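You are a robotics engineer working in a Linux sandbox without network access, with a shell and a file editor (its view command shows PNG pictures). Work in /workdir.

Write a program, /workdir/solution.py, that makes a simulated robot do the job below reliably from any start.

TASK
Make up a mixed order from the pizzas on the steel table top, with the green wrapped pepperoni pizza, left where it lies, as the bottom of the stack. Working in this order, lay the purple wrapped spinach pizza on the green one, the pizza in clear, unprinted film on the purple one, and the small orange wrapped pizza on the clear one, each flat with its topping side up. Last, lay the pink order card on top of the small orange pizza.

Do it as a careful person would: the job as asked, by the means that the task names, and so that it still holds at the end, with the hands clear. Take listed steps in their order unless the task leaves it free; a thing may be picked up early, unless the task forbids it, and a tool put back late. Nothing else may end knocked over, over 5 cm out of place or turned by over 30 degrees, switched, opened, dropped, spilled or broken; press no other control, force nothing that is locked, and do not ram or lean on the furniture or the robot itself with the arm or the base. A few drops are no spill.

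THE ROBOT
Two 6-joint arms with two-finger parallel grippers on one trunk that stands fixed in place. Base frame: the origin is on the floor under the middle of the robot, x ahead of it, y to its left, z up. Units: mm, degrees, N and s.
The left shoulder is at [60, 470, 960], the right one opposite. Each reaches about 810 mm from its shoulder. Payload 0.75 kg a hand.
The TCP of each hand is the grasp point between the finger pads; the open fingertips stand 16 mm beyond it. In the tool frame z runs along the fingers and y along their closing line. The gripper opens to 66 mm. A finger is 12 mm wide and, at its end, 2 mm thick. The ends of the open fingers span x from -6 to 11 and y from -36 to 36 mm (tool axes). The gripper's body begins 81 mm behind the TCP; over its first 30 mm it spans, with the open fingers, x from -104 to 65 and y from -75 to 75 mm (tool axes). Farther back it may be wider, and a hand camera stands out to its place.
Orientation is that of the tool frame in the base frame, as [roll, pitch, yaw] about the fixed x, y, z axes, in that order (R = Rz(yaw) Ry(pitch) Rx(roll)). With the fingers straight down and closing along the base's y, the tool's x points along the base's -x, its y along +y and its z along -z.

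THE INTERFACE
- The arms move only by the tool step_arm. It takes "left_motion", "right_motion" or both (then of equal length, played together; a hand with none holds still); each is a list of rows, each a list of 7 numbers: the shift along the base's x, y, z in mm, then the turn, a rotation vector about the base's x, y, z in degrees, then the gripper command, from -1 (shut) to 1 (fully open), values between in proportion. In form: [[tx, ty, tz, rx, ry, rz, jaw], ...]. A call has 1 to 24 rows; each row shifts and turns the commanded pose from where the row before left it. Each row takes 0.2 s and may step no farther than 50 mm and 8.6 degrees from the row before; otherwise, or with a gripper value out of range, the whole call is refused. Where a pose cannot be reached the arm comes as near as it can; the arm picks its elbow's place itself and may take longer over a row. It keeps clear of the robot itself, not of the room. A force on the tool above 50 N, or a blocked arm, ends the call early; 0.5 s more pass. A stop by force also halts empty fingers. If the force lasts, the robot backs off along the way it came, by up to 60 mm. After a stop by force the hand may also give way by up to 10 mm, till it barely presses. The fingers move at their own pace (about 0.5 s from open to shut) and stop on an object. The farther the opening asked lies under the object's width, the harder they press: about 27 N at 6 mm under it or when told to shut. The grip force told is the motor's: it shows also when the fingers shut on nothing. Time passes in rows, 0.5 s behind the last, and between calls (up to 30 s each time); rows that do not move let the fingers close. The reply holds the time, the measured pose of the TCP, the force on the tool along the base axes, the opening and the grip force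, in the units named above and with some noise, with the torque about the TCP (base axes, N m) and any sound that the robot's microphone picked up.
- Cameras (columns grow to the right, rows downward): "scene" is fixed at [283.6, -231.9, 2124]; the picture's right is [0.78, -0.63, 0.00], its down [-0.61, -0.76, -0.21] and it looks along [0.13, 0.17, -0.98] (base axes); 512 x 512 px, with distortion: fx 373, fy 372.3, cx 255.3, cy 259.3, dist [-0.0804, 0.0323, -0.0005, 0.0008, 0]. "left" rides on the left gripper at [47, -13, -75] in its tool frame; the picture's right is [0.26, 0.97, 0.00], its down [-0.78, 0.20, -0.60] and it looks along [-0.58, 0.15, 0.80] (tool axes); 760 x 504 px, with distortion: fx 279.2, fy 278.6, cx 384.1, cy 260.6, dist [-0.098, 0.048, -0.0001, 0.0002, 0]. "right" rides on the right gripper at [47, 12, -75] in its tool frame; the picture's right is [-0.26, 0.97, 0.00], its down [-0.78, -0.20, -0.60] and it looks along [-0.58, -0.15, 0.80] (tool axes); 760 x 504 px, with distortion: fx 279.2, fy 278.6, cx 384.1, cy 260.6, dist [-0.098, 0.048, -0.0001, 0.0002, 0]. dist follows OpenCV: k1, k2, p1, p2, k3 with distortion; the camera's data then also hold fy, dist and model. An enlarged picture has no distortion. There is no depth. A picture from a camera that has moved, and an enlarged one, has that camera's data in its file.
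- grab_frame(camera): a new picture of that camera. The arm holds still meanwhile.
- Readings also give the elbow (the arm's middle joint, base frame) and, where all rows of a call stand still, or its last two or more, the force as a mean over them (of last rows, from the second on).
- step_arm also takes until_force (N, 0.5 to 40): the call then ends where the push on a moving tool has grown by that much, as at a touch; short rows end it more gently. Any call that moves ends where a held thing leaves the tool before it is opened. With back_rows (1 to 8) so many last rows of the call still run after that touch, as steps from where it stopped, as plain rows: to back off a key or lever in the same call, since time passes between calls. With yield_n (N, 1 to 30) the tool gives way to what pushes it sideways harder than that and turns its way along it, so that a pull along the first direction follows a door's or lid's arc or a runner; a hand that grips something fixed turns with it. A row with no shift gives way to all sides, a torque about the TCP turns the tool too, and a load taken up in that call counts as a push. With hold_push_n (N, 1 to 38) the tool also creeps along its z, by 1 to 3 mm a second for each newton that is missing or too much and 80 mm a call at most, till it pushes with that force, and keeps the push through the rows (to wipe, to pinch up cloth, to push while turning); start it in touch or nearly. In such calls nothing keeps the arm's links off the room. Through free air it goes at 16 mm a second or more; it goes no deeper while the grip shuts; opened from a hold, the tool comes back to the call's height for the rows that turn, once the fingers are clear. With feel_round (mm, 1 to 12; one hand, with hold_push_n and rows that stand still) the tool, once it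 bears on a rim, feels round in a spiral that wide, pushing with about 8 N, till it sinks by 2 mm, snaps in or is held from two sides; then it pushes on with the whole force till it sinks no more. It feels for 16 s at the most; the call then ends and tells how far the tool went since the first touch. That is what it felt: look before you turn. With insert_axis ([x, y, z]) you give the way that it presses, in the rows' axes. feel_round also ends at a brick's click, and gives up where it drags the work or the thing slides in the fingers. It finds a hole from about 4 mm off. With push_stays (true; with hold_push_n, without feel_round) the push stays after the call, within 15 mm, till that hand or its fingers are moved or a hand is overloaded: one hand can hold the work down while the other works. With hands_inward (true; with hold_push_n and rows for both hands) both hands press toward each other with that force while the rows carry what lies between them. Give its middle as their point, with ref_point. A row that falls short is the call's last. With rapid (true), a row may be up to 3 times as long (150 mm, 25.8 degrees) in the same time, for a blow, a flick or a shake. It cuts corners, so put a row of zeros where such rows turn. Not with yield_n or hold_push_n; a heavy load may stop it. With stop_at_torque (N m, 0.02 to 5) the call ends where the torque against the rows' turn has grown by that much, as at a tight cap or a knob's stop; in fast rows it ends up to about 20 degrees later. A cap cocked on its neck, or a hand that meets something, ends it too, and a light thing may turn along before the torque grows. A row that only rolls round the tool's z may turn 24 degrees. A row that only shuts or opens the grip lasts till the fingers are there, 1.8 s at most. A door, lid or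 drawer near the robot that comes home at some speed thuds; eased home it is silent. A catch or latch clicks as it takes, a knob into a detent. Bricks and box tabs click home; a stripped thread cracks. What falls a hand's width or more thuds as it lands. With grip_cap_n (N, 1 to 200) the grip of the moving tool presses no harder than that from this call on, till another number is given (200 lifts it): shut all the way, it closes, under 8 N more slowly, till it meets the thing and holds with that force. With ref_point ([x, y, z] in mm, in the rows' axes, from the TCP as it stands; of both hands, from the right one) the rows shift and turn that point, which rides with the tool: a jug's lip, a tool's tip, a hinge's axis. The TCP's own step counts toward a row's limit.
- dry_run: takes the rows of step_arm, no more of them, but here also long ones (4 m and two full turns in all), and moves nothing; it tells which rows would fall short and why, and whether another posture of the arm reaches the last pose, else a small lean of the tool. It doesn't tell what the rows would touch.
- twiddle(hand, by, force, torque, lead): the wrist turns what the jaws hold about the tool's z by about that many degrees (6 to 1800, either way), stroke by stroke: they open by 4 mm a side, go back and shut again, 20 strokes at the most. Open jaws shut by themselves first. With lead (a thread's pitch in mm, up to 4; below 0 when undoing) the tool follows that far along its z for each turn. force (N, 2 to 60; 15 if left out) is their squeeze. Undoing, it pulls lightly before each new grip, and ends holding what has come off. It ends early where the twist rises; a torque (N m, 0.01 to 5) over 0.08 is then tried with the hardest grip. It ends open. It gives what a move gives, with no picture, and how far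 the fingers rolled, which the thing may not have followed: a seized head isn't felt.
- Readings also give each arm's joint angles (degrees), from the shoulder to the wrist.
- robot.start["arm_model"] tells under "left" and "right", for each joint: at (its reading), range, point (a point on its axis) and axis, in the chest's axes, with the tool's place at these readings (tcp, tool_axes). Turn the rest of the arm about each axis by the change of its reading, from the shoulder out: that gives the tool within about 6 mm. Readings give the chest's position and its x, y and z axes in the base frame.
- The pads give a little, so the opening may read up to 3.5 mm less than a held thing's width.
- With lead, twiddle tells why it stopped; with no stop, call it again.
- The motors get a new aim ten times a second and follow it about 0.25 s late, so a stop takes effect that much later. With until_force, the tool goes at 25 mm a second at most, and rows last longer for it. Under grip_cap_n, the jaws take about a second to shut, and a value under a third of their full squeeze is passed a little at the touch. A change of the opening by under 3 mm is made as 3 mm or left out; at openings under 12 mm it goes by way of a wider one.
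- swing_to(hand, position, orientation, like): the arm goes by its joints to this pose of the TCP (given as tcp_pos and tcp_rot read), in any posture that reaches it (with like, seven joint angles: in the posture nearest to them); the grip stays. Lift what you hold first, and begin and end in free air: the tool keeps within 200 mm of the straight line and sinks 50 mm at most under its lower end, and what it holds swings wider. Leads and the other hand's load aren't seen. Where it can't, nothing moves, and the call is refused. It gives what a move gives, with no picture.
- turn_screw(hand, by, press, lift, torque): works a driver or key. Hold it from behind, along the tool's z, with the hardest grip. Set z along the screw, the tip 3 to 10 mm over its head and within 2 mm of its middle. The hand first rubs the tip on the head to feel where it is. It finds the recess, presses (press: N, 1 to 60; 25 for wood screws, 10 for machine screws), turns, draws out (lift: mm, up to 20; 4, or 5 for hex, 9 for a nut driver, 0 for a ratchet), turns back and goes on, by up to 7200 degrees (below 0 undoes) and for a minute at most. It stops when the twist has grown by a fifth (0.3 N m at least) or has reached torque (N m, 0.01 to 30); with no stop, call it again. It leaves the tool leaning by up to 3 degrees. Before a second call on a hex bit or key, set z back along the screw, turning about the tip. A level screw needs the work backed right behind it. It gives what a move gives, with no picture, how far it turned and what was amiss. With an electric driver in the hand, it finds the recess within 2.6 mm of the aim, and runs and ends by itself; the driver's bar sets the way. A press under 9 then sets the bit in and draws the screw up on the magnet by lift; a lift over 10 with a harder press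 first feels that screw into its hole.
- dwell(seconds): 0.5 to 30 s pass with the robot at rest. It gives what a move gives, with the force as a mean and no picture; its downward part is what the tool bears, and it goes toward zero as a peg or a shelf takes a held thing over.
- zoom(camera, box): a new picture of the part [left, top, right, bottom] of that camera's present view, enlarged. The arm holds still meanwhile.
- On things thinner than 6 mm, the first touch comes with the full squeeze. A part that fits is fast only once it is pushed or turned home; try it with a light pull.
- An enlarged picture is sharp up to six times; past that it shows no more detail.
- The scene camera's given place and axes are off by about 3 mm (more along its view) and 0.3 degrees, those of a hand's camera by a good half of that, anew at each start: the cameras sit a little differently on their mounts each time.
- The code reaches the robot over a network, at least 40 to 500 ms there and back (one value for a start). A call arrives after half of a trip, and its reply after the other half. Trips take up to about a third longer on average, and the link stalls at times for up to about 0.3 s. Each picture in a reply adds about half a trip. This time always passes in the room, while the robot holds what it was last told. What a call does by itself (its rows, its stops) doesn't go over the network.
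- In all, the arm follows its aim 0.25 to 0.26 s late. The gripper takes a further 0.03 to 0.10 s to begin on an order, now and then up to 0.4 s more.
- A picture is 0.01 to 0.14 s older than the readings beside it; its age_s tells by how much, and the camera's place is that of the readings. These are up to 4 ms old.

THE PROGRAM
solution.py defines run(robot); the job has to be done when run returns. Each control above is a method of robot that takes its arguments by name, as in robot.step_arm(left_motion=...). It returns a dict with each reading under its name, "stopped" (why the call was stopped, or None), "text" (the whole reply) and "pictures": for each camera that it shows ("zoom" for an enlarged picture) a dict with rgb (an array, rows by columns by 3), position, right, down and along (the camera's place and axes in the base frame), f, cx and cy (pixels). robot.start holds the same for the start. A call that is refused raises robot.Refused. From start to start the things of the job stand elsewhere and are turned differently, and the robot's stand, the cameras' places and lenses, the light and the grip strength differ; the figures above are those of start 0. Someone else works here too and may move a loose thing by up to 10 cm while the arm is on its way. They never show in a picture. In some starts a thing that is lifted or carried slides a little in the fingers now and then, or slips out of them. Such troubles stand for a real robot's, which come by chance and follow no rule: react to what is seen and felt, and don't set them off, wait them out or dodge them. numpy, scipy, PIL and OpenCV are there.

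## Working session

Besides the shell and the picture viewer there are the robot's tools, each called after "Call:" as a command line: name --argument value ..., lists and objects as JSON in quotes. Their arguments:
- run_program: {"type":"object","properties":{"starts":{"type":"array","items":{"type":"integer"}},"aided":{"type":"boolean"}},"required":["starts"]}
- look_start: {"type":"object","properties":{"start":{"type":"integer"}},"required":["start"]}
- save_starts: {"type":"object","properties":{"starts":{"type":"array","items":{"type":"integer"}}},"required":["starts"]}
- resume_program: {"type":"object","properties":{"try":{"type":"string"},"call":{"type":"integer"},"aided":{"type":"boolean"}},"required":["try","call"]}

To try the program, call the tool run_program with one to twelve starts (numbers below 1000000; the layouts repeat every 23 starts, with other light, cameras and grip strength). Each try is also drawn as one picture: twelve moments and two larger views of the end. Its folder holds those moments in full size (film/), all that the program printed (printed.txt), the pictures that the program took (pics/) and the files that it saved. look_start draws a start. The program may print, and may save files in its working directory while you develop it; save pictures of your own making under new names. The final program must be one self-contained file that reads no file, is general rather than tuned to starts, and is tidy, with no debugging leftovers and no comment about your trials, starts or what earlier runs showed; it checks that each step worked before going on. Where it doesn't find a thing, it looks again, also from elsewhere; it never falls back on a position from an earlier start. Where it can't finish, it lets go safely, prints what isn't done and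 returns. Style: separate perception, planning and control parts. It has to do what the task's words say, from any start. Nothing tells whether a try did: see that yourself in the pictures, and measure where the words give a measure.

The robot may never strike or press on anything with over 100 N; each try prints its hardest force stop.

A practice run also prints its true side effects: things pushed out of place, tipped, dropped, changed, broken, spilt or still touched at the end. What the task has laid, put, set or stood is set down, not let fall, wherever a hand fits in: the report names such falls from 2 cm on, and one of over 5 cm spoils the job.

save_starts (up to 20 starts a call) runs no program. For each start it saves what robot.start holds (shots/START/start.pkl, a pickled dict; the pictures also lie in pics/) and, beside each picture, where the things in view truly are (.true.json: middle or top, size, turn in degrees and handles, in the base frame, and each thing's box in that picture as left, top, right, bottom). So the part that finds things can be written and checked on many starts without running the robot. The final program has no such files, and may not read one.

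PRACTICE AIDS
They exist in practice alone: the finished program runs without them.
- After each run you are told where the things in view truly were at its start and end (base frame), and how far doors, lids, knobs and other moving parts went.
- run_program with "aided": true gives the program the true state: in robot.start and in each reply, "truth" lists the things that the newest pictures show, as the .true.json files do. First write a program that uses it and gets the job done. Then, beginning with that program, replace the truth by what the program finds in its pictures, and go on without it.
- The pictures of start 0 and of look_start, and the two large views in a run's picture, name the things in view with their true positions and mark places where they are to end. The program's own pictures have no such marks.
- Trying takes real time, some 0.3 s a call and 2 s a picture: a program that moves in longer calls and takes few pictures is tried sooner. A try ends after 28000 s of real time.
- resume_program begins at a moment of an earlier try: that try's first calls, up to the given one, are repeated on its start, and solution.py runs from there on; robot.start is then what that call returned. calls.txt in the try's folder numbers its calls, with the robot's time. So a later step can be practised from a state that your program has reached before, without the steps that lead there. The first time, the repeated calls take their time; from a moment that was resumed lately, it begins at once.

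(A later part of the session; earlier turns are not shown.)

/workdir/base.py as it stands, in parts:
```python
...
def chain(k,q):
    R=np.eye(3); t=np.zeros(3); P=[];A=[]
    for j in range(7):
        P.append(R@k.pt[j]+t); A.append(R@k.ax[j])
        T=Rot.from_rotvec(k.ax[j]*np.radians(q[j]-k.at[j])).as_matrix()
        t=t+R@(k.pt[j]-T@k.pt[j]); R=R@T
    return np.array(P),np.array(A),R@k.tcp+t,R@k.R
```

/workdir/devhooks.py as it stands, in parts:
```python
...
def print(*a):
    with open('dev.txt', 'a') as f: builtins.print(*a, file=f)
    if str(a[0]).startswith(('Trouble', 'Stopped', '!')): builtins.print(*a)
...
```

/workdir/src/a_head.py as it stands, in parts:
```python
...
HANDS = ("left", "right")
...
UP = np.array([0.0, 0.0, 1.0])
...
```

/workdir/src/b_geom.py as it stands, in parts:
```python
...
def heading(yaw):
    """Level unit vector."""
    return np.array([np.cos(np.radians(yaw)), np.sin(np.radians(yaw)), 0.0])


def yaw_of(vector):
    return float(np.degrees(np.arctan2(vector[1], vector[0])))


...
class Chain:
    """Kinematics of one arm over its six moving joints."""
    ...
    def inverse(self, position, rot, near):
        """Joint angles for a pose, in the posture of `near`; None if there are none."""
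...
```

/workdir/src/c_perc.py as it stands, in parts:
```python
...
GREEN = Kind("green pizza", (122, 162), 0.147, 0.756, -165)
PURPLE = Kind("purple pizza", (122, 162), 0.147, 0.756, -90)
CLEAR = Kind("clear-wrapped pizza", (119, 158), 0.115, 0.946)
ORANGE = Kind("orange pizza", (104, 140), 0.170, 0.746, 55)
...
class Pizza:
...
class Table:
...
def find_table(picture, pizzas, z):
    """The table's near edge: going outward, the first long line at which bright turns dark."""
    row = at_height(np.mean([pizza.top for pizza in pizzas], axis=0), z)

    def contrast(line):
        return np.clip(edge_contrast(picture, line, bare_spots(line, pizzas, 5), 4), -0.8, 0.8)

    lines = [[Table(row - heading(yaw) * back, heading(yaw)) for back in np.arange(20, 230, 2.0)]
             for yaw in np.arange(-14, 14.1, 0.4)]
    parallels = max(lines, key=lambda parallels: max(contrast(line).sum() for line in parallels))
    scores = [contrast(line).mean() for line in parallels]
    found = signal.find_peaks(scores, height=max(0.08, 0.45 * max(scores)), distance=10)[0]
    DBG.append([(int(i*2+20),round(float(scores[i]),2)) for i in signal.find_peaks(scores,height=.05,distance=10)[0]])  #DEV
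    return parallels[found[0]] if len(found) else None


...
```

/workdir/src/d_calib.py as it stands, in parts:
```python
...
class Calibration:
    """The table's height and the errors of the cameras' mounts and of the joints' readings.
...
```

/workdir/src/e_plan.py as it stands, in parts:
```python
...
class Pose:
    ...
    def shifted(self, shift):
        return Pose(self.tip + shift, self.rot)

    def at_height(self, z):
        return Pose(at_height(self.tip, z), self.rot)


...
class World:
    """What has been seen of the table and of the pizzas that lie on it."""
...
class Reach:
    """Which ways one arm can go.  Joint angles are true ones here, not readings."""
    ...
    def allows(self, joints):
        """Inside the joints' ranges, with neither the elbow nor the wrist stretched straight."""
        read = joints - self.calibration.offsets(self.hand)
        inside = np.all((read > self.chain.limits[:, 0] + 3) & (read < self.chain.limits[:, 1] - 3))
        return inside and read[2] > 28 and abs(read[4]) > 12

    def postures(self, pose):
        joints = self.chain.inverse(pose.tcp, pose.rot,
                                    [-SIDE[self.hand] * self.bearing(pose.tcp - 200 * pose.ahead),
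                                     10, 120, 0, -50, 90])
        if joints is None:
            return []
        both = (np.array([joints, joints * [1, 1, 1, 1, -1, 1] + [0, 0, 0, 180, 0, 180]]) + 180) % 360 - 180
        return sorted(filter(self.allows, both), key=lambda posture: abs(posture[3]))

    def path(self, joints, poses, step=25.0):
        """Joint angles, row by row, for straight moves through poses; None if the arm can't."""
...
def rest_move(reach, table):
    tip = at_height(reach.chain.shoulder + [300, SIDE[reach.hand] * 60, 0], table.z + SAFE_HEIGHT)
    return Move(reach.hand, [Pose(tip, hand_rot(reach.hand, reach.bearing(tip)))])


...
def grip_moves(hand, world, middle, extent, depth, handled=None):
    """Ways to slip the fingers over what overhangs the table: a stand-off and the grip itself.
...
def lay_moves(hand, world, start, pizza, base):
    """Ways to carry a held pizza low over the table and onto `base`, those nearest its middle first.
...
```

```bash
cd /workdir && cat src/f_ctrl.py src/g_job.py
```

```text
# ------------------------------------------------------------------ control

class Arm:
    """Moves one hand through true poses.

    The joints stop short of their command by friction and sag under weight, so the command leads
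    them by that much.  How much it is, is learned from the moves through free air.
    """
    # Per joint, in degrees: friction, friction and sag per m of the arm's own leverage, sag per N m of load.
    LAG = np.array([[0.15, 0, 0, 0], [0.53, 1.0, 1.8, 0.15], [0.43, 0, 1.4, 0.15],
                    [0.18, 0, 3.5, 0.5], [0.24, 0, 3.8, 0.5], [0.13, 0, 0, 0]])
    LAG_SPREAD = np.array([[0.05, 0, 0, 0], [0.1, 0.2, 0.3, 0.06], [0.08, 0.1, 0.5, 0.08],
                           [0.06, 0, 2, 0.3], [0.06, 0, 2, 0.3], [0.04, 0, 0, 0]])

    def __init__(self, robot, hand, calibration):
        self.robot, self.hand, self.calibration = robot, hand, calibration
        self.chain, self.reach = calibration.chains[hand], Reach(hand, calibration)
        self.reading = robot.start
        self.opening = FULL_OPENING
        self.load = (0.0, 0.0)      # downward force on the hand, and how far beyond the TCP it acts
        self.command = self.chain.forward(self.read_joints)
        self.command_known = False
        self.senses = np.zeros(6)   # which way each joint moved last
        self.lag = self.LAG.copy()
        self.lag_doubt = np.array([np.diag(spread ** 2) for spread in self.LAG_SPREAD])

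    @property
    def read_joints(self):
        return np.array(self.reading[f"{self.hand}_joint angles"])[Chain.MOVING]

    @property
    def joints(self):
        return self.read_joints + self.calibration.offsets(self.hand)

    @property
    def pose(self):
        return self.reach.pose(self.joints)

    @property
    def width(self):
        return self.reading[f"{self.hand}_width"]

    def _lag_terms(self, joints):
        force, beyond = self.load
        own, load = self.chain.leverage(joints, beyond)
        return np.stack([-self.senses, -self.senses * np.abs(own), own, force * load], axis=1)

    def _learn(self, aim, moved):
        terms, misses = self._lag_terms(aim), self.read_joints - aim
        LOG.append(dict(cam='lag', hand=self.hand, terms=terms, misses=misses, moved=moved, lag=self.lag.copy()))  #DEV
        for joint in np.flatnonzero(moved & (np.abs(misses) < 1)):
            doubt = self.lag_doubt[joint] @ terms[joint]
            gain = doubt / (terms[joint] @ doubt + 0.1 ** 2)
            self.lag[joint] += gain * misses[joint]
            self.lag_doubt[joint] -= np.outer(gain, doubt)

    def _play(self, commands):
        jaw = 2 * self.opening / FULL_OPENING - 1
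        for first in range(0, len(commands), 24):
            rows = []
            for position, rot in commands[first:first + 24]:
                rows.append(np.r_[position - self.command[0], turn_between(self.command[1], rot), jaw].tolist())
                self.command = position, rot
            known, self.command_known = self.command_known, False
            self.reading = self.robot.step_arm(**{f"{self.hand}_motion": rows})
            stop = self.reading["stopped"] or next((key for key in self.reading if "out of reach" in key), None)
            if stop:
                joints = self.read_joints
                self.command = self.chain.forward(joints - np.sum(self.lag * self._lag_terms(joints), axis=1))
                raise Trouble(f"the {self.hand} arm stopped: {stop}")
            self.command_known = known

    def move(self, poses, step=25.0, free=True):
        """Go straight through poses, by `step` mm a row; `free` says that nothing is touched."""
        path = self.reach.path(self.joints, poses, step)
        if path is None:
            raise Trouble(f"the {self.hand} arm can't go that way")
        last, runs, commands = self.read_joints, np.zeros(6), []
        for aim in np.array(path) - self.calibration.offsets(self.hand):
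            moving = np.abs(aim - last) > 0.06
            senses = np.where(moving, np.sign(aim - last), self.senses)
            runs = runs * (senses == self.senses) + np.abs(aim - last) * moving
            last, self.senses = np.where(moving, aim, last), senses
            commands.append(self.chain.forward(aim - np.sum(self.lag * self._lag_terms(aim), axis=1)))
        self._play(commands)
        miss = np.linalg.norm(self.pose.tip - poses[-1].tip)
        dev_move(self, poses[-1], free)  #DEV
        if free and self.command_known:
            if miss > 15:
                raise Trouble(f"the {self.hand} hand is held {miss:.0f} mm off its aim")
            self._learn(last, runs > 0.4)

    def swing(self, joints):
        """Go by the joints to a posture; afterwards the commanded pose is known for sure."""
        aim = joints - self.calibration.offsets(self.hand)
        position, rot = self.chain.forward(aim)
        self.senses, self.command_known = np.sign(aim - self.read_joints), False
        self.reading = self.robot.swing_to(
            hand=self.hand, position=position.tolist(), like=np.insert(aim, 2, 0).tolist(),
            orientation=Rotation.from_matrix(rot).as_euler("xyz", degrees=True).tolist())
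        dev_move(self, self.reach.pose(joints), 'swing')  #DEV
        if self.reading["stopped"]:
            self.command = self.chain.forward(self.read_joints)
            raise Trouble(f"the {self.hand} arm stopped: {self.reading['stopped']}")
        self.command, self.command_known = (position, rot), True

    def travel(self, route):
        before, posture, after = route
        self.move(before)
        if posture is not None:
            self.swing(posture)
            self.move(after)

    def grip(self, opening):
        if opening != self.opening:
            self.opening = opening
            self._play([self.command] * 2)

    def picture(self):
        """A new picture of the hand's camera, with that camera given in the tool's frame."""
        picture = Picture.of(self.robot.grab_frame(camera=self.hand)["pictures"][self.hand])
        rot = Rotation.from_euler("xyz", self.reading[f"{self.hand}_tcp_rot"], degrees=True).as_matrix()
        return replace(picture, position=(picture.position - self.reading[f"{self.hand}_tcp_pos"]) @ rot,
                       axes=rot.T @ picture.axes)


class SceneCamera:
    """Takes pictures from above; their camera is given as it is read, not as it is calibrated."""

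    def __init__(self, robot):
        self.robot = robot
        self.frame = Picture.of(robot.start["pictures"]["scene"])

    def whole(self):
        return Picture.of(self.robot.grab_frame(camera="scene")["pictures"]["scene"])

    def zoom(self, centre, reach):
        pixels = self.frame.project(centre + SPOKES * reach)
        size = np.array(self.frame.rgb.shape[1::-1])
        side = min(int(np.ptp(pixels, axis=0).max()), size.min())
        corner = np.clip((pixels.min(axis=0) + pixels.max(axis=0) - side) / 2, 0, size - side).astype(int)
        box = np.r_[corner, corner + side].tolist()
        return Picture.of(self.robot.zoom(camera="scene", box=box)["pictures"]["zoom"])


# ------------------------------------------------------------------ the job

PIZZA_WEIGHT = 4.2          # N
CENTRED = 10.0              # a pizza this near the middle of the one below needs no more pushing
# For the calibration: the pizza's place in the row, counted from the hand's side, then the
# hand's yaw outward from the arm's line, its pitch and its roll.
CALIBRATION_VIEWS = ((0, 0, 5, 0), (0, 25, 25, -30), (0, 20, 0, 50), (1, 35, 30, 40), (1, 15, 0, 0), (2, 30, 5, 0))


class Job:
    def __init__(self, robot):
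        self.robot = robot
        self.calibration = Calibration({hand: Chain(robot.start, hand) for hand in HANDS})
        self.arms = {hand: Arm(robot, hand, self.calibration) for hand in HANDS}
        self.camera = SceneCamera(robot)
        self.world = World(Table(np.array([500, 0, WORKTOP_HEIGHT]), heading(0)), {})
        self.card = None
        self.busy = None        # the arm that is away from its rest
        self.way_back = []      # poses that lead a held thing back to where it was taken

    # -------- looking

    def zoom(self, centre, reach):
        return self.calibration.scene(self.camera.zoom(centre, reach))

    def overview(self):
        return self.calibration.scene(self.camera.whole())

    def glance(self, pizza, reach=45):
        """The pizza, if it is within `reach` of where it is expected."""
        picture = self.zoom(pizza.top, pizza.radius + reach + 10)
        return dev_seen(  #DEV
            find_pizza(picture, pizza.kind, pizza.top, reach, pizza.radius))  #DEV
        return find_pizza(picture, pizza.kind, pizza.top, reach, pizza.radius)

    def search(self, picture, kind, floor):
        """A pizza anywhere over the table, taken to lie at the height `floor`."""
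        known = self.world.pizzas.get(kind)
        top = floor + kind.thickness * (known.radius if known else np.mean(kind.radii))
        return find_pizza(picture, kind, np.array([700, 0, top]), (300, 800), known and known.radius)

    def find_row(self):
        """Find the four pizzas and the table's edge."""
        z, picture, pizzas, zooms = self.calibration.table_z, self.overview(), {}, []
        for kind in STACK_ORDER:
            pizza = self.search(picture, kind, z)
            if pizza:
                zooms.append(self.zoom(pizza.top, pizza.radius + 60))
                pizza = find_pizza(zooms[-1], kind, at_height(pizza.top, z + pizza.thickness), 30, pizza.radius)
            if pizza is None:
                raise Trouble(f"the {kind.name} isn't to be seen")
            pizzas[kind] = pizza
            dev_seen(pizza)  #DEV
        table = find_table(picture, list(pizzas.values()), z)
        if table is None:
            raise Trouble("the table's edge isn't to be seen")
        self.world = World(trace_table(zooms, table, list(pizzas.values())), pizzas)

    def look_at(self, hand, point, side=15, pitch=10, roll=0):
        """Point a hand's camera at a point; returns the arm, or None if it can't get there."""
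        move = self.approach(view_moves(self.arms[hand].reach, point, side, pitch, roll), FULL_OPENING)
        return move and self.arms[hand]

    def calibrate(self, hand):
        """Look at the pizzas from several postures, and fit the calibration to what is seen."""
        for place, side, pitch, roll in CALIBRATION_VIEWS:
            pizza = sorted(self.world.pizzas.values(), key=lambda pizza: -SIDE[hand] * pizza.top[1])[place]
            arm = self.look_at(hand, pizza.top, side, pitch, roll)
            if arm is None:
                continue
            top = at_height(pizza.top, self.calibration.table_z + pizza.thickness)
            raw, close = self.camera.zoom(top, pizza.radius + 30), arm.picture()
            overhead = self.calibration.scene(raw)
            pizza = find_pizza(overhead, pizza.kind, top, 110, pizza.radius)
            matched = pizza and match_top(overhead, self.calibration.hand_view(hand, arm.read_joints, close),
                                          pizza.top, pizza.radius)
            print('view', hand, place, pizza and pizza.kind.name, matched and len(matched[0]))  #DEV
            if matched:
                self.world.pizzas[pizza.kind] = pizza
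                rays = (matched[0] - overhead.position) @ overhead.axes
                self.calibration.add(Sighting(hand, arm.read_joints, raw, rays, close, matched[1], pizza.thickness))
        if self.calibration.count(hand) < 3:
            raise Trouble(f"the {hand} camera's pictures don't match those from above")

    def survey(self):
        for arm in self.arms.values():
            if not arm.command_known:
                arm.swing(arm.reach.postures(rest_move(arm.reach, self.world.table).poses[0])[0])
        self.find_row()
        for hand in reversed(HANDS):
            if self.calibration.count(hand) < 3:
                self.calibrate(hand)
        self.rest()
        self.find_row()
        dev_calib(self)  #DEV
        return True

    def locate(self, kind, base):
        """Find a pizza, on the table or on `base`, and note where it is."""
        known = self.world.pizzas[kind]
        pizza = self.glance(known)
        if pizza is None:
            self.rest()
            picture = self.overview()
            pizza = self.search(picture, kind, self.world.table.z) or self.search(picture, kind, base.top[2])
            pizza = pizza and self.glance(replace(pizza, radius=known.radius))
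        if pizza is None:
            raise Trouble(f"the {kind.name} isn't to be seen")
        floor = base.top[2] if level_distance(pizza.top, base.top) < base.radius else self.world.table.z
        top = self.calibration.scene(self.camera.frame).slide(pizza.top, floor + known.thickness)
        self.world.pizzas[kind] = replace(known, top=top)
        return self.world.pizzas[kind]

    def follow(self, kind):
        """Note where the stack's top pizza is now; a covered one stays as it was last seen."""
        known = self.world.pizzas[kind]
        seen = self.glance(known, 110)
        if seen:
            self.world.pizzas[kind] = replace(known, top=seen.top)
        return self.world.pizzas[kind]

    def glance_card(self, near):
        return dev_seen(  #DEV
            find_card(self.zoom(near, 130), near, 50))  #DEV
        return find_card(self.zoom(near, 130), near, 50)

    def locate_card(self, base):
        """Find the card, on the table or on `base`, and note where it is."""
        card = self.card and self.glance_card(self.card.middle)
        if card is None:
            self.rest()
            card = find_card(self.overview(), np.array([700, 0, self.world.table.z]), (300, 800), 0.6)
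            card = card and self.glance_card(card.middle)
        if card is None:
            raise Trouble("the card isn't to be seen")
        floor = base.top[2] if level_distance(card.middle, base.top) < base.radius else self.world.table.z
        self.card = Card(self.calibration.scene(self.camera.frame).slide(card.corners, floor + CARD_THICKNESS))
        return self.card

    # -------- moving

    def approach(self, moves, opening):
        """Take a hand to the beginning of the first move that can be made, and return that move."""
        for move in moves:
            arm = self.arms[move.hand]
            route = arm.reach.route(arm.joints, move.poses, self.world)
            if route:
                if self.busy is not arm:
                    self.rest()
                self.busy = arm
                arm.grip(opening)
                arm.travel(route)
                return move
        return None

    def rest(self):
        if self.busy:
            self.approach([rest_move(self.busy.reach, self.world.table)], FULL_OPENING)
            self.busy = None

    def reaches(self, point):
        """Both arms' reaches, the one nearer to the point first."""
        return sorted((arm.reach for arm in self.arms.values()),
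                      key=lambda reach: level_distance(point, reach.chain.shoulder))

    def let_go(self):
        """After trouble: put back what is still held, and take the hand clear."""
        arm, way_back, self.way_back = self.busy, self.way_back, []
        if arm is None:
            return
        if way_back and arm.width > 6:
            arm.move(way_back, 12, free=False)
        arm.load = (0.0, 0.0)
        arm.grip(FULL_OPENING)
        for back in (75, 60, 40, 20, 0):
            out = arm.pose.shifted(-arm.pose.ahead * back)
            way = [out, out.at_height(self.world.table.z + SAFE_HEIGHT)]
            if arm.reach.path(arm.joints, way):
                arm.move(way, 15, free=False)
                break
        arm.swing(arm.reach.postures(rest_move(arm.reach, self.world.table).poses[0])[0])
        self.busy = None

    def drag(self, spots, shift, force, handled=None):
        """Press the fingertips on a thing and slide it."""
        move = self.approach(drag_moves(self.reaches(spots[0]), self.world, spots, shift, handled), 14)
        if move is None:
            raise Trouble("no arm reaches it")
        arm, (_, on, moved, off) = self.busy, move.poses
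        arm.move([on], 5, free=False)
        arm.load = (-force, TIP)
        arm.move([on, on, moved], 6, free=False)
        arm.load = (0.0, 0.0)
        arm.move([arm.pose, arm.pose.at_height(off.tip[2])], 8, free=False)

    def pull(self, arm, distance):
        """Draw a gripped thing farther over the edge, and let go of it."""
        arm.move([arm.pose.shifted(-self.world.table.inward * distance)], 4, free=False)
        arm.grip(FULL_OPENING)

    # -------- the pizzas

    def stack_pizza(self, kind):
        """Do the next thing toward having a pizza on the stack; True once it is seen there."""
        base = self.follow(STACK_ORDER[STACK_ORDER.index(kind) - 1])
        pizza = self.locate(kind, base)
        off_middle = level_distance(pizza.top, base.top)
        print('== pizza', kind.name, 'off %.0f overhang %.0f' % (off_middle, pizza.radius - self.world.table.depth(pizza.top)))  #DEV
        if off_middle < CENTRED:
            return True
        if off_middle < base.radius:
            self.centre(pizza, base)
        elif self.take_pizza(pizza):
            self.lay_pizza(pizza, base)
        return False

    def centre(self, pizza, base):
        reaches = sorted(self.reaches(pizza.top), key=lambda reach: self.arms[reach.hand] is not self.busy)
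        move = self.approach(push_moves(reaches, self.world, pizza, base.top), 0)
        if move is None:
            raise Trouble("no arm can push it to the middle")
        self.busy.move(move.poses[1:2], 5, free=False)
        self.world.pizzas[pizza.kind] = replace(pizza, top=at_height(base.top, pizza.top[2]))
        self.busy.move(move.poses[2:], 12)

    def take_pizza(self, pizza):
        """Clamp a pizza's rim; False if it had moved, or first had to come farther over the edge."""
        table, wanted = self.world.table, GRIP_SHARE * pizza.radius
        move = self.approach((move for reach in self.reaches(pizza.top)
                              for move in grip_moves(reach.hand, self.world, pizza.middle + UP,
                                                     lambda _: pizza.radius, wanted, pizza.kind)
                              if move.depth > 14), FULL_OPENING)
        if move is None:
            shift = way_to_edge(self.world, pizza.top, pizza.radius, pizza.radius - wanted - EDGE_GAP, pizza.kind)
            self.drag([pizza.top + heading(yaw_of(shift)) * (pizza.radius - wanted - 25)], shift, 12, pizza.kind)
            return False
        arm, (ready, grip) = self.busy, move.poses
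        seen = self.glance(pizza)
        if seen is None or level_distance(seen.top, pizza.top) > 5:
            return False
        arm.move([grip], 8, free=False)
        arm.grip(0)
        dev_truth(self, 'gripped depth %.0f width %.1f of %.1f force %.1f' % (move.depth, arm.width, pizza.thickness, arm.reading[arm.hand + '_grip_force']))  #DEV
        if abs(arm.width - pizza.thickness) > 7:
            raise Trouble(f"the fingers closed to {arm.width:.0f} mm, not on the {pizza.kind.name}")
        if move.depth > wanted - 6:
            return True
        self.pull(arm, wanted - move.depth)
        arm.move([arm.pose.shifted(-grip.ahead * (move.depth + 12))], 12)
        return False

    def held_pizza(self, arm, pizza, place, width):
        """The pizza as it is seen in the hand, where it was at `place`, if it is still held well."""
        pose = arm.pose
        seen = self.glance(replace(pizza, top=at_height(pose.tip + pose.rot @ place, pose.tip[2] + pizza.thickness / 2 - 1)), 70)
        print('held: width %.1f -> %.1f' % (width, arm.width), seen and (seen.top - pose.tip) @ pose.rot - place)  #DEV
        if seen is None or arm.width < 6:
            raise Trouble(f"the {pizza.kind.name} isn't in the hand")
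        if arm.width > width + 3 or pizza.radius - level_distance(seen.top, pose.tip) < 20:
            raise Trouble(f"the {pizza.kind.name} has slid in the fingers")
        return replace(pizza, top=seen.top)

    def lay_pizza(self, pizza, base):
        arm = self.busy
        taken, width = arm.pose, arm.width
        place = (pizza.top - taken.tip) @ taken.rot
        lifted = taken.shifted(UP * 18)
        self.way_back = [lifted, taken]
        arm.load = (PIZZA_WEIGHT, place[2] + TIP)
        arm.move([lifted], 5, free=False)
        pizza = self.held_pizza(arm, pizza, place, width)
        place = (pizza.top - arm.pose.tip) @ arm.pose.rot
        beside = self.plan_lay(arm, pizza, base)[0]
        arm.move([beside], 20)
        base = self.follow(base.kind)
        beside, raised, above, _ = self.plan_lay(arm, pizza, base)
        self.way_back = [raised, beside, lifted, taken]
        arm.move([raised, above], 15)
        pizza = self.held_pizza(arm, pizza, place, width)
        place = (pizza.top - arm.pose.tip) @ arm.pose.rot
        above, down = self.plan_lay(arm, pizza, base)[2:]
        arm.move([above, down], 4, free=False)
        dev_truth(self, 'down')  #DEV
        self.way_back, arm.load = [], (0.0, 0.0)
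        arm.grip(pizza.thickness + 10)
        arm.grip(FULL_OPENING)
        self.world.pizzas[pizza.kind] = replace(
            pizza, top=at_height(down.tip + down.rot @ place, base.top[2] + pizza.thickness))
        arm.move([down.shifted(-down.ahead * (pizza.radius - place[2] + 18))], 10, free=False)

    def plan_lay(self, arm, pizza, base):
        for move in lay_moves(arm.hand, self.world, arm.pose, pizza, base):
            if arm.reach.path(arm.joints, move.poses):
                return move.poses
        raise Trouble("the stack is out of the arm's reach")

    # -------- the card

    def place_card(self):
        """Do the next thing toward having the card on the stack; True once it is seen there."""
        base = self.follow(ORANGE)
        card = self.locate_card(base)
        print('== card off %.0f overhang %.1f' % (level_distance(card.middle, base.top), -self.world.table.depth(card.corners).min()))  #DEV
        if level_distance(card.middle, base.top) < 0.6 * base.radius:
            return True
        if self.take_card(card):
            self.lay_card(card, base)
        return False

    def take_card(self, card):
        """Pinch the card's edge; False if it had moved, or first had to come farther over the edge."""
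        table = self.world.table
        move = self.approach((move for reach in self.reaches(card.middle)
                              for move in grip_moves(reach.hand, self.world, card.middle,
                                                     lambda way: card_extent(card, way), PINCH_DEPTH)
                              if move.depth > 10), FULL_OPENING)
        if move is None:
            depth = card_extent(card, table.inward) - PINCH_DEPTH - EDGE_GAP - 1
            self.drag([card.middle + table.inward * 8], way_to_edge(self.world, card.middle, 75, depth), 5)
            return False
        seen = self.glance_card(card.middle)
        if seen is None or level_distance(seen.middle, card.middle) > 4:
            return False
        self.busy.move(move.poses[1:], 6, free=False)
        self.busy.grip(0)
        dev_truth(self, 'pinched depth %.0f width %.1f' % (move.depth, self.busy.width))  #DEV
        return True

    def lay_card(self, card, base):
        arm = self.busy
        arm.move([arm.pose.shifted(UP * 12 + self.world.table.inward * 25)], 6, free=False)
        seen = self.glance_card(at_height(card.middle + self.world.table.inward * 25, arm.pose.tip[2]))
        if seen is None or level_distance(seen.middle, card.middle) < 12:
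            raise Trouble("the card didn't come along with the hand")
        move = next((move for move in card_moves(arm.reach, self.world, arm.pose, seen, base)
                     if arm.reach.path(arm.joints, move.poses)), None)
        if move is None:
            raise Trouble("the stack's top is out of the arm's reach")
        *carry, dip, down, out, up = move.poses
        arm.move(carry, 18)
        arm.move([dip], 5, free=False)
        dev_truth(self, 'dip', arm.hand)  #DEV
        arm.grip(CARD_OPENING)
        dev_truth(self, 'opened')  #DEV
        arm.move([down], 4, free=False)
        dev_truth(self, 'down', arm.hand)  #DEV
        arm.move([out, up], 6, free=False)
        self.card = None

    # -------- the whole

    def work_at(self, step):
        """Repeat a step until it sees its work done; after trouble, clear up and begin it anew."""
        troubles = 0
        for _ in range(14):
            try:
                if step():
                    return
            except (Trouble, self.robot.Refused) as trouble:
                print(f"Trouble: {trouble}")
                dev_truth(self, 'trouble', 'scene')  #DEV
                self.let_go()
                troubles += 1
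                if troubles > 3:
                    raise
        raise Trouble("too many attempts")


def run(robot):
    dev_start(robot)  #DEV
    job = Job(robot)
    steps = [("find the pizzas and the table", job.survey)]
    for base, kind in zip(STACK_ORDER, STACK_ORDER[1:]):
        steps.append((f"lay the {kind.name} on the {base.name}", lambda kind=kind: job.stack_pizza(kind)))
    steps.append(("lay the order card on the orange pizza", job.place_card))
    try:
        while steps:
            job.work_at(steps[0][1])
            print(f"Done: {steps.pop(0)[0]}.")
        job.rest()
    except (Trouble, robot.Refused) as trouble:
        print(f"Stopped, as {trouble}. Not done: {'; '.join(name for name, _ in steps)}.")
    finally:  #DEV
        dev_end(job)  #DEV
```

```bash
cd /workdir && cat devhooks.py build.sh dev.py p2.py t1.py
```

```text
import pickle, builtins
np.set_printoptions(precision=1, suppress=True, linewidth=200)
DBG, LOG, DEV = [], [], {}
def print(*a):
    with open('dev.txt', 'a') as f: builtins.print(*a, file=f)
    if str(a[0]).startswith(('Trouble', 'Stopped', '!')): builtins.print(*a)
def dev_start(robot):
    DEV['robot'] = robot; DEV['aided'] = 'truth' in robot.start
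    pickle.dump(robot.start, open('start.pkl', 'wb'))
def dev_true():
    return DEV['robot'].dry_run(left_motion=[[0, 0, 0, 0, 0, 0, 1]]).get('truth', []) if DEV['aided'] else []
def dev_move(arm, goal, free):
    p = arm.pose; r = arm.reading
    ex = {k: v for k, v in r.items() if k not in DEV['robot'].start and 'allow' not in k}
    print('  %.0f %s %s' % (r['time_s'], arm.hand[0], str(free)[0]), goal.tip.round(), 'err', p.tip - goal.tip, 'q', arm.read_joints.round().astype(int), 'w', arm.width, ex or '')
    if 'heard' in ex: print('! heard', ex['heard'], r['time_s'])
def dev_seen(x):
    if x is None: print('seen nothing', DBG[-3:]); return x
    T = dev_true(); name = 'card' if isinstance(x, Card) else x.kind.name
    T = [t for t in T if t['name'].split()[0] == {'card': 'order', 'clea': 'clear-wrapped', 'oran': 'small'}.get(name[:4], 'wrapped')]
    t = min(T, key=lambda t: np.linalg.norm(x.middle - t['centre']), default=None)
    print('seen', name, x.middle, '' if name == 'card' else 'R %.1f' % x.radius, DBG[-1][1:3], t and ('err', (x.middle - t['centre']).round(1).tolist(), t['size'][0] / 2, 'tilt', t['tilt']))
    return x
def dev_truth(job, tag, cam=None):
    if cam: job.robot.grab_frame(camera=cam)
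    tip = job.busy.pose.tip if job.busy else np.zeros(3)
    print(tag, tip, [(t['name'][:5], t['centre'], t['yaw'], t['tilt']) for t in dev_true() if tag == 'trouble' or level_distance(t['centre'], tip) < 170])
    if tag == 'trouble' and job.busy: print(job.busy.reading['text'][-400:])
def dev_calib(job):
    c = job.calibration
    print('calib', c.values[:7], c.values[7:19], c.values[19:], [round(float(np.std(c._misses(s))), 2) for s in c.sightings])
    print('table', job.world.table.point, yaw_of(job.world.table.inward))
def dev_end(job):
    job.robot.zoom(camera='scene', box=[0, 0, 512, 512]) if GREEN not in job.world.pizzas else job.zoom(job.world.pizzas[GREEN].top, 260)
    pickle.dump(LOG, open('log.pkl', 'wb'))
    pickle.dump(dict(values=job.calibration.values, sight=[{k: (dict(vars(v), rgb=None) if isinstance(v, Picture) else v) for k, v in vars(s).items()} for s in job.calibration.sightings]), open('calib.pkl', 'wb'))
#!/bin/sh
cd /workdir
if [ "$1" = final ]; then cat src/[a-y]_*.py | grep -v '#DEV$' > solution.py; else cat src/[a-y]_*.py devhooks.py $2 > solution.py; fi
python3 -m py_compile solution.py; date
import glob,pickle,json,time,sys,os
DBG=[]
exec(''.join(open(f).read() for f in sorted(glob.glob('src/[a-y]_*.py'))))
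np.set_printoptions(precision=1,suppress=True,linewidth=200)
exec(open('dev.py').read())
for s in sorted(int(s) for s in os.listdir('shots')):
    st=pickle.load(open(f'shots/{s}/start.pkl','rb')); T=json.load(open(f'shots/{s}/pics/000_scene.true.json'))['things']
    pic=Picture.of(st['pictures']['scene']); o=f'{s}:'; t0=time.time(); P=[]
    for k,t in zip((PURPLE,GREEN,CLEAR,ORANGE),T):
        DBG.clear(); p=find_pizza(pic,k,np.array([680,50,t['foot_top_z'][1]]),(260,760))
        o+=f" {None if p is None else np.r_[p.top[:2]-t['centre'][:2],p.radius-t['size'][0]/2].round().astype(int)}"+(str(DBG) if p is None else '')
        if p: DBG.clear(); looks_like(pic,p); o+=f'{DBG}'; P.append(p)
    tb=find_table(pic,P,T[0]['foot_top_z'][0]); o+=str(DBG[-1]); DBG.clear()
    c=find_card(pic,np.array([680,50,tb.z]),(260,760),.5)
    print(o,'| edge %.1f %.1f'%(yaw_of(tb.inward)-T[4]['yaw']-90,tb.depth(c.corners).min()),c.middle-T[4]['centre'],[round(p.radius-tb.depth(p.top)) for p in P])
exec(open('dev.py').read())
for s in sorted(int(s) for s in os.listdir('shots')):
    st=pickle.load(open(f'shots/{s}/start.pkl','rb')); T=json.load(open(f'shots/{s}/pics/000_scene.true.json'))['things']
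    cal=Calibration({h:Chain(st,h) for h in HANDS}); Rr={h:Reach(h,cal) for h in HANDS}
    P={k:Pizza(k,at_height(t['centre'],t['foot_top_z'][1]),t['size'][0]/2) for k,t in zip((PURPLE,GREEN,CLEAR,ORANGE),T)}
    n=heading(T[4]['yaw']+90); tb=Table(at_height(T[4]['centre']-n*30,T[0]['foot_top_z'][0]),n); W=World(tb,P)
    Q={h:Rr[h].postures(rest_move(Rr[h],tb).poses[0])[0] for h in HANDS}; o=f'{s}:'; t0=time.time()
    def app(moves,tag):
        global o
        for i,m in enumerate(moves):
            r=Rr[m.hand].route(Q[m.hand],m.poses,W)
            if r:
                p=Rr[m.hand].path(Q[m.hand],r[0]); assert p,tag
                q=p[-1] if r[1] is None else r[1]
                Q[m.hand]=Rr[m.hand].path(q,m.poses)[-1]; o+=f" {tag}{m.hand[0]}{i}{'S' if r[1] is not None else ''}"; return m
        o+=f' {tag}:NONE'
    for h in HANDS:
        for place,side,pitch,roll in CALIBRATION_VIEWS:
            app(view_moves(Rr[h],sorted(P.values(),key=lambda p:-SIDE[h]*p.top[1])[place].top,side,pitch,roll),'v')
        app([rest_move(Rr[h],tb)],'rest')
    for b,k in zip(STACK_ORDER,STACK_ORDER[1:]):
        h='right' if k is ORANGE else 'left'; p=P[k]; p.top=p.top-n*max(0,tb.depth(p.top)-.65*p.radius+3)
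        m=app(grip_moves(h,W,p.middle,lambda _:p.radius,.35*p.radius,k),'| g')
        for i,m2 in enumerate(lay_moves(h,W,m.poses[1].shifted(UP*18),p,P[b])):
            pa=Rr[h].path(Q[h],m2.poses)
            if pa: break
        d=m2.poses[-1]; o+=f' lay{i} {yaw_of(d.ahead):.0f}'; p.top=at_height(d.tip+d.ahead*(p.radius-m.depth),P[b].top[2]+p.thickness)
        Q[h]=Rr[h].path(pa[-1],[d.shifted(-d.ahead*70)])[-1]
        app(push_moves([Rr[h]],W,p,P[b].top),'push'); p.top=at_height(P[b].top,p.top[2])
    app([rest_move(Rr[h],tb)],'rest')
    c=Card(np.array([T[4]['centre']+n*38*a+tb.along*63*b for a,b in((1,1),(1,-1),(-1,-1),(-1,1))]))
    app(drag_moves([Rr[h]],W,[c.middle],-n*12),'| drag'); c.corners-=n*12
    m=app(grip_moves(h,W,c.middle,lambda w:card_extent(c,w),16),'g')
    for i,m2 in enumerate(card_moves(Rr[h],W,m.poses[1],c,P[ORANGE])):
        pa=Rr[h].path(Q[h],m2.poses)
        if pa: break
    print(o,'card',i,pa and pa[-1].round(),'%.0fs'%(time.time()-t0))
```

```bash
cd /workdir && sed -i 's/height=max(0.08, 0.45 \* max(scores))/height=max(0.08, 0.65 * max(scores))/' src/c_perc.py && python3 p2.py | sed 's/.*\(\[(.*)\] |\)/\1/' ; cat > t2.py <<'E'
exec(open('dev.py').read())
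s=0
st=pickle.load(open(f'shots/{s}/start.pkl','rb')); T=json.load(open(f'shots/{s}/pics/000_scene.true.json'))['things']
cal=Calibration({h:Chain(st,h) for h in HANDS}); Rr={h:Reach(h,cal) for h in HANDS}
P={k:Pizza(k,at_height(t['centre'],t['foot_top_z'][1]),t['size'][0]/2) for k,t in zip((PURPLE,GREEN,CLEAR,ORANGE),T)}
n=heading(T[4]['yaw']+90); tb=Table(at_height(T[4]['centre']-n*30,T[0]['foot_top_z'][0]),n); W=World(tb,P)
print(tb,P, cal.chains['left'].limits)
h='left';p=P[PURPLE]
Q=Rr[h].postures(rest_move(Rr[h],tb).poses[0])[0]; print(Q)
m=next(grip_moves(h,W,p.middle,lambda _:p.radius,.35*p.radius,PURPLE)); print(m)
q=Rr[h].path(Q,m.poses); print(q and q[-1], Rr[h].postures(m.poses[1]))
q=Rr[h].postures(m.poses[1])[0]
for m2 in lay_moves(h,W,m.poses[1].shifted(UP*18),p,P[GREEN]):
    print(yaw_of(m2.poses[-1].ahead),[x.tip for x in m2.poses],[Rr[h].chain.inverse(x.tcp,x.rot,q) for x in m2.poses])
E
python3 t2.py
```

```text
[(76, 0.45), (130, 0.27)] | edge 0.6 -10.2 [ 4.  -2.5 -1. ] [54, 57, 102, 44]
[(28, 0.12), (82, 0.45), (122, 0.36)] | edge 0.0 -15.5 [-1.2  5.7 -2. ] [42, 53, 109, 46]
[(82, 0.61)] | edge -0.8 -5.9 [-1.7 -3.8 -2. ] [48, 50, 41, 39]
[(24, 0.23), (90, 0.7)] | edge -0.8 -2.9 [-5.4 -7.8 -2. ] [58, 55, 58, 37]
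[(72, 0.7)] | edge -0.8 -2.0 [  2.6 -12.6  -1. ] [60, 56, 113, 36]
[(22, 0.28), (84, 0.62)] | edge -0.6 -5.3 [-9.8  1.5 -2. ] [39, 49, 109, 40]
[(78, 0.48), (200, 0.05)] | edge -0.2 -2.8 [ 5.8 -9.2 -1. ] [53, 52, 103, 35]
[(22, 0.18), (84, 0.54)] | edge 0.0 -7.2 [-3.1 -4.2 -1. ] [50, 46, 42, 41]
[(84, 0.59)] | edge -0.4 -1.8 [-1.3  1.3 -2. ] [47, 49, 40, 37]
[(70, 0.69)] | edge 0.0 -4.2 [ 9.  -6.8 -2. ] [53, 48, 97, 41]
[(28, 0.21), (90, 0.53), (216, 0.05)] | edge -0.6 -4.9 [-0.5 -4.9 -2. ] [40, 45, 27, 39]
[(22, 0.24), (88, 0.55), (206, 0.05)] | edge -0.6 -2.8 [-2.2 -3.7 -2. ] [51, 45, 29, 38]
[(82, 0.51)] | edge -0.6 -5.2 [ -7.5 -20.   -2. ] [48, 49, 46, 37]
[(76, 0.42), (134, 0.07), (194, 0.06)] | edge -0.6 -2.4 [  6.5 -26.   -2. ] [59, 54, 120, 35]
[(24, 0.11), (86, 0.67), (220, 0.33)] | edge 0.4 -4.4 [ 1.8 -1.2 -2. ] [31, 36, 118, 43]
Table(point=array([ 470. , -554.4,  897. ]), inward=array([ 1. , -0.1,  0. ])) {Kind(name='purple pizza', radii=(122, 162), thickness=0.147, circle=0.756, hue=-90): Pizza(kind=Kind(name='purple pizza', radii=(122, 162), thickness=0.147, circle=0.756, hue=-90), top=array([595., 201., 918.]), radius=147.0), Kind(name='green pizza', radii=(122, 162), thickness=0.147, circle=0.756, hue=-165): Pizza(kind=Kind(name='green pizza', radii=(122, 162), thickness=0.147, circle=0.756, hue=-165), top=array([ 580., -104.,  918.]), radius=147.0), Kind(name='clear-wrapped pizza', radii=(119, 158), thickness=0.115, circle=0.946, hue=None): Pizza(kind=Kind(name='clear-wrapped pizza', radii=(119, 158), thickness=0.115, circle=0.946, hue=None), top=array([559., 503., 913.]), radius=143.5), Kind(name='orange pizza', radii=(104, 140), thickness=0.17, circle=0.746, hue=55): Pizza(kind=Kind(name='orange pizza', radii=(104, 140), thickness=0.17, circle=0.746, hue=55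), top=array([ 560., -404.,  921.]), radius=127.0)} [[-175.  175.]
 [-104.   70.]
 [   2.  178.]
 [-175.  175.]
 [-105.  126.]
 [-175.  175.]]
[-11.4 -50.2 159.8  -0.4 -19.6  90.3]
Move(hand='left', poses=[Pose(tip=array([408.3, 210.8, 907.2]), rot=array([[-0.1,  0. ,  1. ],
       [-1. ,  0. , -0.1],
       [-0. , -1. ,  0. ]])), Pose(tip=array([499.6, 206. , 907.2]), rot=array([[-0.1,  0. ,  1. ],
       [-1. ,  0. , -0.1],
       [-0. , -1. ,  0. ]]))], depth=51.449999999999996)
[ 48.4  32.8 122.6  48.1 -73.   71.9] [array([ 48.4,  32.8, 122.6,  48.1, -73. ,  71.9]), array([  48.4,   32.8,  122.6, -131.9,   73. , -108.1])]
-23.0 [array([499.6, 206. , 925.2]), array([499.6, 206. , 950.8]), array([439.2, -44.2, 950.8]), array([439.2, -44.2, 929.8])] [array([ 48.4,  29.5, 123.1,  48.8, -71.2,  69.7]), array([ 48.4,  25. , 123.5,  49.9, -68.5,  66.4]), array([ 67.2,  40.9,  90.6,  55.3, -57.9,  51.9]), array([ 67.2,  43.6,  90.3,  54.1, -59.3,  54.3])]
-18.0 [array([499.6, 206. , 925.2]), array([499.6, 206. , 950.8]), array([434.5, -56.7, 950.8]), array([434.5, -56.7, 929.8])] [array([ 48.4,  29.5, 123.1,  48.8, -71.2,  69.7]), array([ 48.4,  25. , 123.5,  49.9, -68.5,  66.4]), array([ 69.8,  44.5,  83.2,  63.9, -61. ,  44.7]), array([ 69.8,  47.1,  82.9,  62.7, -62.1,  47. ])]
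-28.0 [array([499.6, 206. , 925.2]), array([499.6, 206. , 950.8]), array([444.9, -32.2, 950.8]), array([444.9, -32.2, 929.8])] [array([ 48.4,  29.5, 123.1,  48.8, -71.2,  69.7]), array([ 48.4,  25. , 123.5,  49.9, -68.5,  66.4]), array([ 64.1,  38. ,  96.6,  45.8, -55.3,  59.3]), array([ 64.1,  40.9,  96.3,  44.5, -57.1,  61.5])]
-32.99999999999999 [array([499.6, 206. , 925.2]), array([499.6, 206. , 950.8]), array([451.7, -20.7, 950.8]), array([451.7, -20.7, 929.8])] [array([ 48.4,  29.5, 123.1,  48.8, -71.2,  69.7]), array([ 48.4,  25. , 123.5,  49.9, -68.5,  66.4]), array([ 60.5,  35.8, 101.2,  35.2, -53.2,  66.8]), array([ 60.5,  38.8, 100.9,  34.1, -55.4,  68.7])]
-13.0 [array([499.6, 206. , 925.2]), array([499.6, 206. , 950.8]), array([430.9, -69.6, 950.8]), array([430.9, -69.6, 929.8])] [array([ 48.4,  29.5, 123.1,  48.8, -71.2,  69.7]), array([ 48.4,  25. , 123.5,  49.9, -68.5,  66.4]), array([ 71.9,  48.8,  74.2,  71.3, -64.6,  37.4]), array([ 71.9,  51.3,  73.9,  70.3, -65.3,  39.7])]
-8.0 [array([499.6, 206. , 925.2]), array([499.6, 206. , 950.8]), array([428.5, -82.7, 950.8]), array([428.5, -82.7, 929.8])] [array([ 48.4,  29.5, 123.1,  48.8, -71.2,  69.7]), array([ 48.4,  25. , 123.5,  49.9, -68.5,  66.4]), array([ 73.5,  54.3,  63. ,  77.7, -68.6,  29.7]), array([ 73.5,  56.7,  62.7,  76.9, -69. ,  31.8])]
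-38.0 [array([499.6, 206. , 925.2]), array([499.6, 206. , 950.8]), array([459.4,  -9.8, 950.8]), array([459.4,  -9.8, 929.8])] [array([ 48.4,  29.5, 123.1,  48.8, -71.2,  69.7]), array([ 48.4,  25. , 123.5,  49.9, -68.5,  66.4]), array([ 56.5,  34.2, 104.5,  23.8, -51.8,  74.5]), array([ 56.5,  37.3, 104.2,  23. , -54.3,  75.9])]
-3.0000000000000004 [array([499.6, 206. , 925.2]), array([499.6, 206. , 950.8]), array([427.2, -96. , 950.8]), array([427.2, -96. , 929.8])] [array([ 48.4,  29.5, 123.1,  48.8, -71.2,  69.7]), array([ 48.4,  25. , 123.5,  49.9, -68.5,  66.4]), array([ 74.7,  61.7,  48. ,  83.1, -72.9,  20.7]), array([ 74.7,  64. ,  47.5,  82.6, -73.2,  22.7])]
-43.0 [array([499.6, 206. , 925.2]), array([499.6, 206. , 950.8]), array([468.1,   0.3, 950.8]), array([468.1,   0.3, 929.8])] [array([ 48.4,  29.5, 123.1,  48.8, -71.2,  69.7]), array([ 48.4,  25. , 123.5,  49.9, -68.5,  66.4]), array([ 52.2,  33.3, 106.5,  11.8, -50.9,  82.4]), array([ 52.2,  36.4, 106.2,  11.4, -53.6,  83.1])]
1.999999999999999 [array([499.6, 206. , 925.2]), array([499.6, 206. , 950.8]), array([ 427.1, -109.3,  950.8]), array([ 427.1, -109.3,  929.8])] [array([ 48.4,  29.5, 123.1,  48.8, -71.2,  69.7]), array([ 48.4,  25. , 123.5,  49.9, -68.5,  66.4]), None, None]
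7.0 [array([499.6, 206. , 925.2]), array([499.6, 206. , 950.8]), array([ 428.1, -122.6,  950.8]), array([ 428.1, -122.6,  929.8])] [array([ 48.4,  29.5, 123.1,  48.8, -71.2,  69.7]), array([ 48.4,  25. , 123.5,  49.9, -68.5,  66.4]), None, None]
12.000000000000002 [array([499.6, 206. , 925.2]), array([499.6, 206. , 950.8]), array([ 430.3, -135.8,  950.8]), array([ 430.3, -135.8,  929.8])] [array([ 48.4,  29.5, 123.1,  48.8, -71.2,  69.7]), array([ 48.4,  25. , 123.5,  49.9, -68.5,  66.4]), None, None]
17.000000000000004 [array([499.6, 206. , 925.2]), array([499.6, 206. , 950.8]), array([ 433.7, -148.7,  950.8]), array([ 433.7, -148.7,  929.8])] [array([ 48.4,  29.5, 123.1,  48.8, -71.2,  69.7]), array([ 48.4,  25. , 123.5,  49.9, -68.5,  66.4]), None, None]
22.0 [array([499.6, 206. , 925.2]), array([499.6, 206. , 950.8]), array([ 438.1, -161.3,  950.8]), array([ 438.1, -161.3,  929.8])] [array([ 48.4,  29.5, 123.1,  48.8, -71.2,  69.7]), array([ 48.4,  25. , 123.5,  49.9, -68.5,  66.4]), None, None]
26.999999999999993 [array([499.6, 206. , 925.2]), array([499.6, 206. , 950.8]), array([ 443.7, -173.5,  950.8]), array([ 443.7, -173.5,  929.8])] [array([ 48.4,  29.5, 123.1,  48.8, -71.2,  69.7]), array([ 48.4,  25. , 123.5,  49.9, -68.5,  66.4]), None, None]
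32.0 [array([499.6, 206. , 925.2]), array([499.6, 206. , 950.8]), array([ 450.2, -185.1,  950.8]), array([ 450.2, -185.1,  929.8])] [array([ 48.4,  29.5, 123.1,  48.8, -71.2,  69.7]), array([ 48.4,  25. , 123.5,  49.9, -68.5,  66.4]), None, None]
37.0 [array([499.6, 206. , 925.2]), array([499.6, 206. , 950.8]), array([ 457.8, -196.1,  950.8]), array([ 457.8, -196.1,  929.8])] [array([ 48.4,  29.5, 123.1,  48.8, -71.2,  69.7]), array([ 48.4,  25. , 123.5,  49.9, -68.5,  66.4]), None, None]
```

```bash
cd /workdir && python3 - <<'E'
import re
s=open('t1.py').read()
s=s.replace("        d=m2.poses[-1];","        if not pa: print(o,'FAIL',k.name,Q[h],[(x.tip,round(yaw_of(x.ahead))) for x in m2.poses]); raise SystemExit\n        d=m2.poses[-1];")
open('t1.py','w').write(s)
E
python3 t1.py
```

```text
0: vl0 vl0 vl0 vl0 vl0 vl0 restl0S vr0 vr0 vr0 vr0 vr0 vr2 restr0S | gl0 lay0 -23 pushl0 | gl0S FAIL clear-wrapped pizza [-14.5  25.7 151.8 162.5  87.7 -89.3] [(array([451.6, 236.4, 922.7]), -3), (array([451.6, 236.4, 969.9]), -3), (array([ 457.8, -196.1,  969.9]), 37), (array([ 457.8, -196.1,  948.9]), 37)]
```

```bash
cd /workdir && python3 - <<'E'
s=open('src/e_plan.py').read()
s=s.replace("""    def postures(self, pose):
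        joints""","""    def postures(self, pose):
        \"\"\"Joint angles for a pose, with the forearm not twisted over.\"\"\"
        joints""")
s=s.replace("""        return sorted(filter(self.allows, both), key=lambda posture: abs(posture[3]))""","""        return [posture for posture in both[np.argsort(np.abs(both[:, 3]))]
                if self.allows(posture) and abs(posture[3]) < 110]""")
open('src/e_plan.py','w').write(s)
E
sed -i 's/; raise SystemExit/; continue/' t1.py; python3 t1.py
```

```text
0: vl0 vl0 vl0 vl0 vl0 vl0 restl0S vr0 vr0 vr0 vr0 vr0 vr2 restr0S | gl0 lay0 -23 pushl0 | gl1 lay0 -23 pushl0 | gr0 lay0 17 pushr0 restr0 | dragr0S gr0 card 15 None 1s
1: vl0 vl0 vl0 vl0 vl0 vl2 restl0S vr0 vr0 vr0 vr0 vr0 vr2 restr0S | gl0S lay0 -18 pushl0 | gl2 lay0 -18 pushl0 | gr0 lay0 22 pushr0 restr0 | dragr0S gr0 card 15 None 1s
2: vl0 vl0 vl0 vl0 vl0 vl0 restl0S vr0 vr0 vr0 vr0 vr0 vr2 restr0S | gl0 lay0 -24 pushl0 | gl0 lay0 -24 pushl0 | gr0 lay0 16 pushr0 restr0 | dragr0S gr0 card 15 None 1s
5: vl0 vl0 vl0 vl0 vl0 vl0 restl0S vr0 vr0 vr0 vr0 vr0 vr4 restr0S | gl0S lay0 -16 pushl0 | gl0 lay0 -16 pushl0 | gr0 lay0 24 pushr0 restr0 | dragr1S gr0 card 15 None 1s
6: vl0 vl0 vl0 vl0 vl0 vl0 restl0S vr0 vr0 vr0 vr0 vr0 vr2 restr0S | gl0 lay0 -24 pushl0 | gl0 lay0 -24 pushl0 | gr0 lay0 16 pushr0 restr0 | dragr0S gr0 card 15 None 1s
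7: vl0 vl0 vl0 vl0 vl0 vl2 restl0S vr0 vr0 vr0 vr0 vr0 vr9 restr0 | gl0 lay0 -21 pushl0 | gl0 lay0 -21 pushl0 | gr0 lay0 19 pushr0 restr0 | dragr1S gr0 card 15 None 1sTraceback (most recent call last):
  File "/workdir/t1.py", line 20, in <module>
    app([rest_move(Rr[h],tb)],'rest')
    ~~~^^^^^^^^^^^^^^^^^^^^^^^^^^^^^^
  File "/workdir/t1.py", line 13, in app
    p=Rr[m.hand].path(Q[m.hand],r[0]); assert p,tag
                                              ^
AssertionError: rest
```

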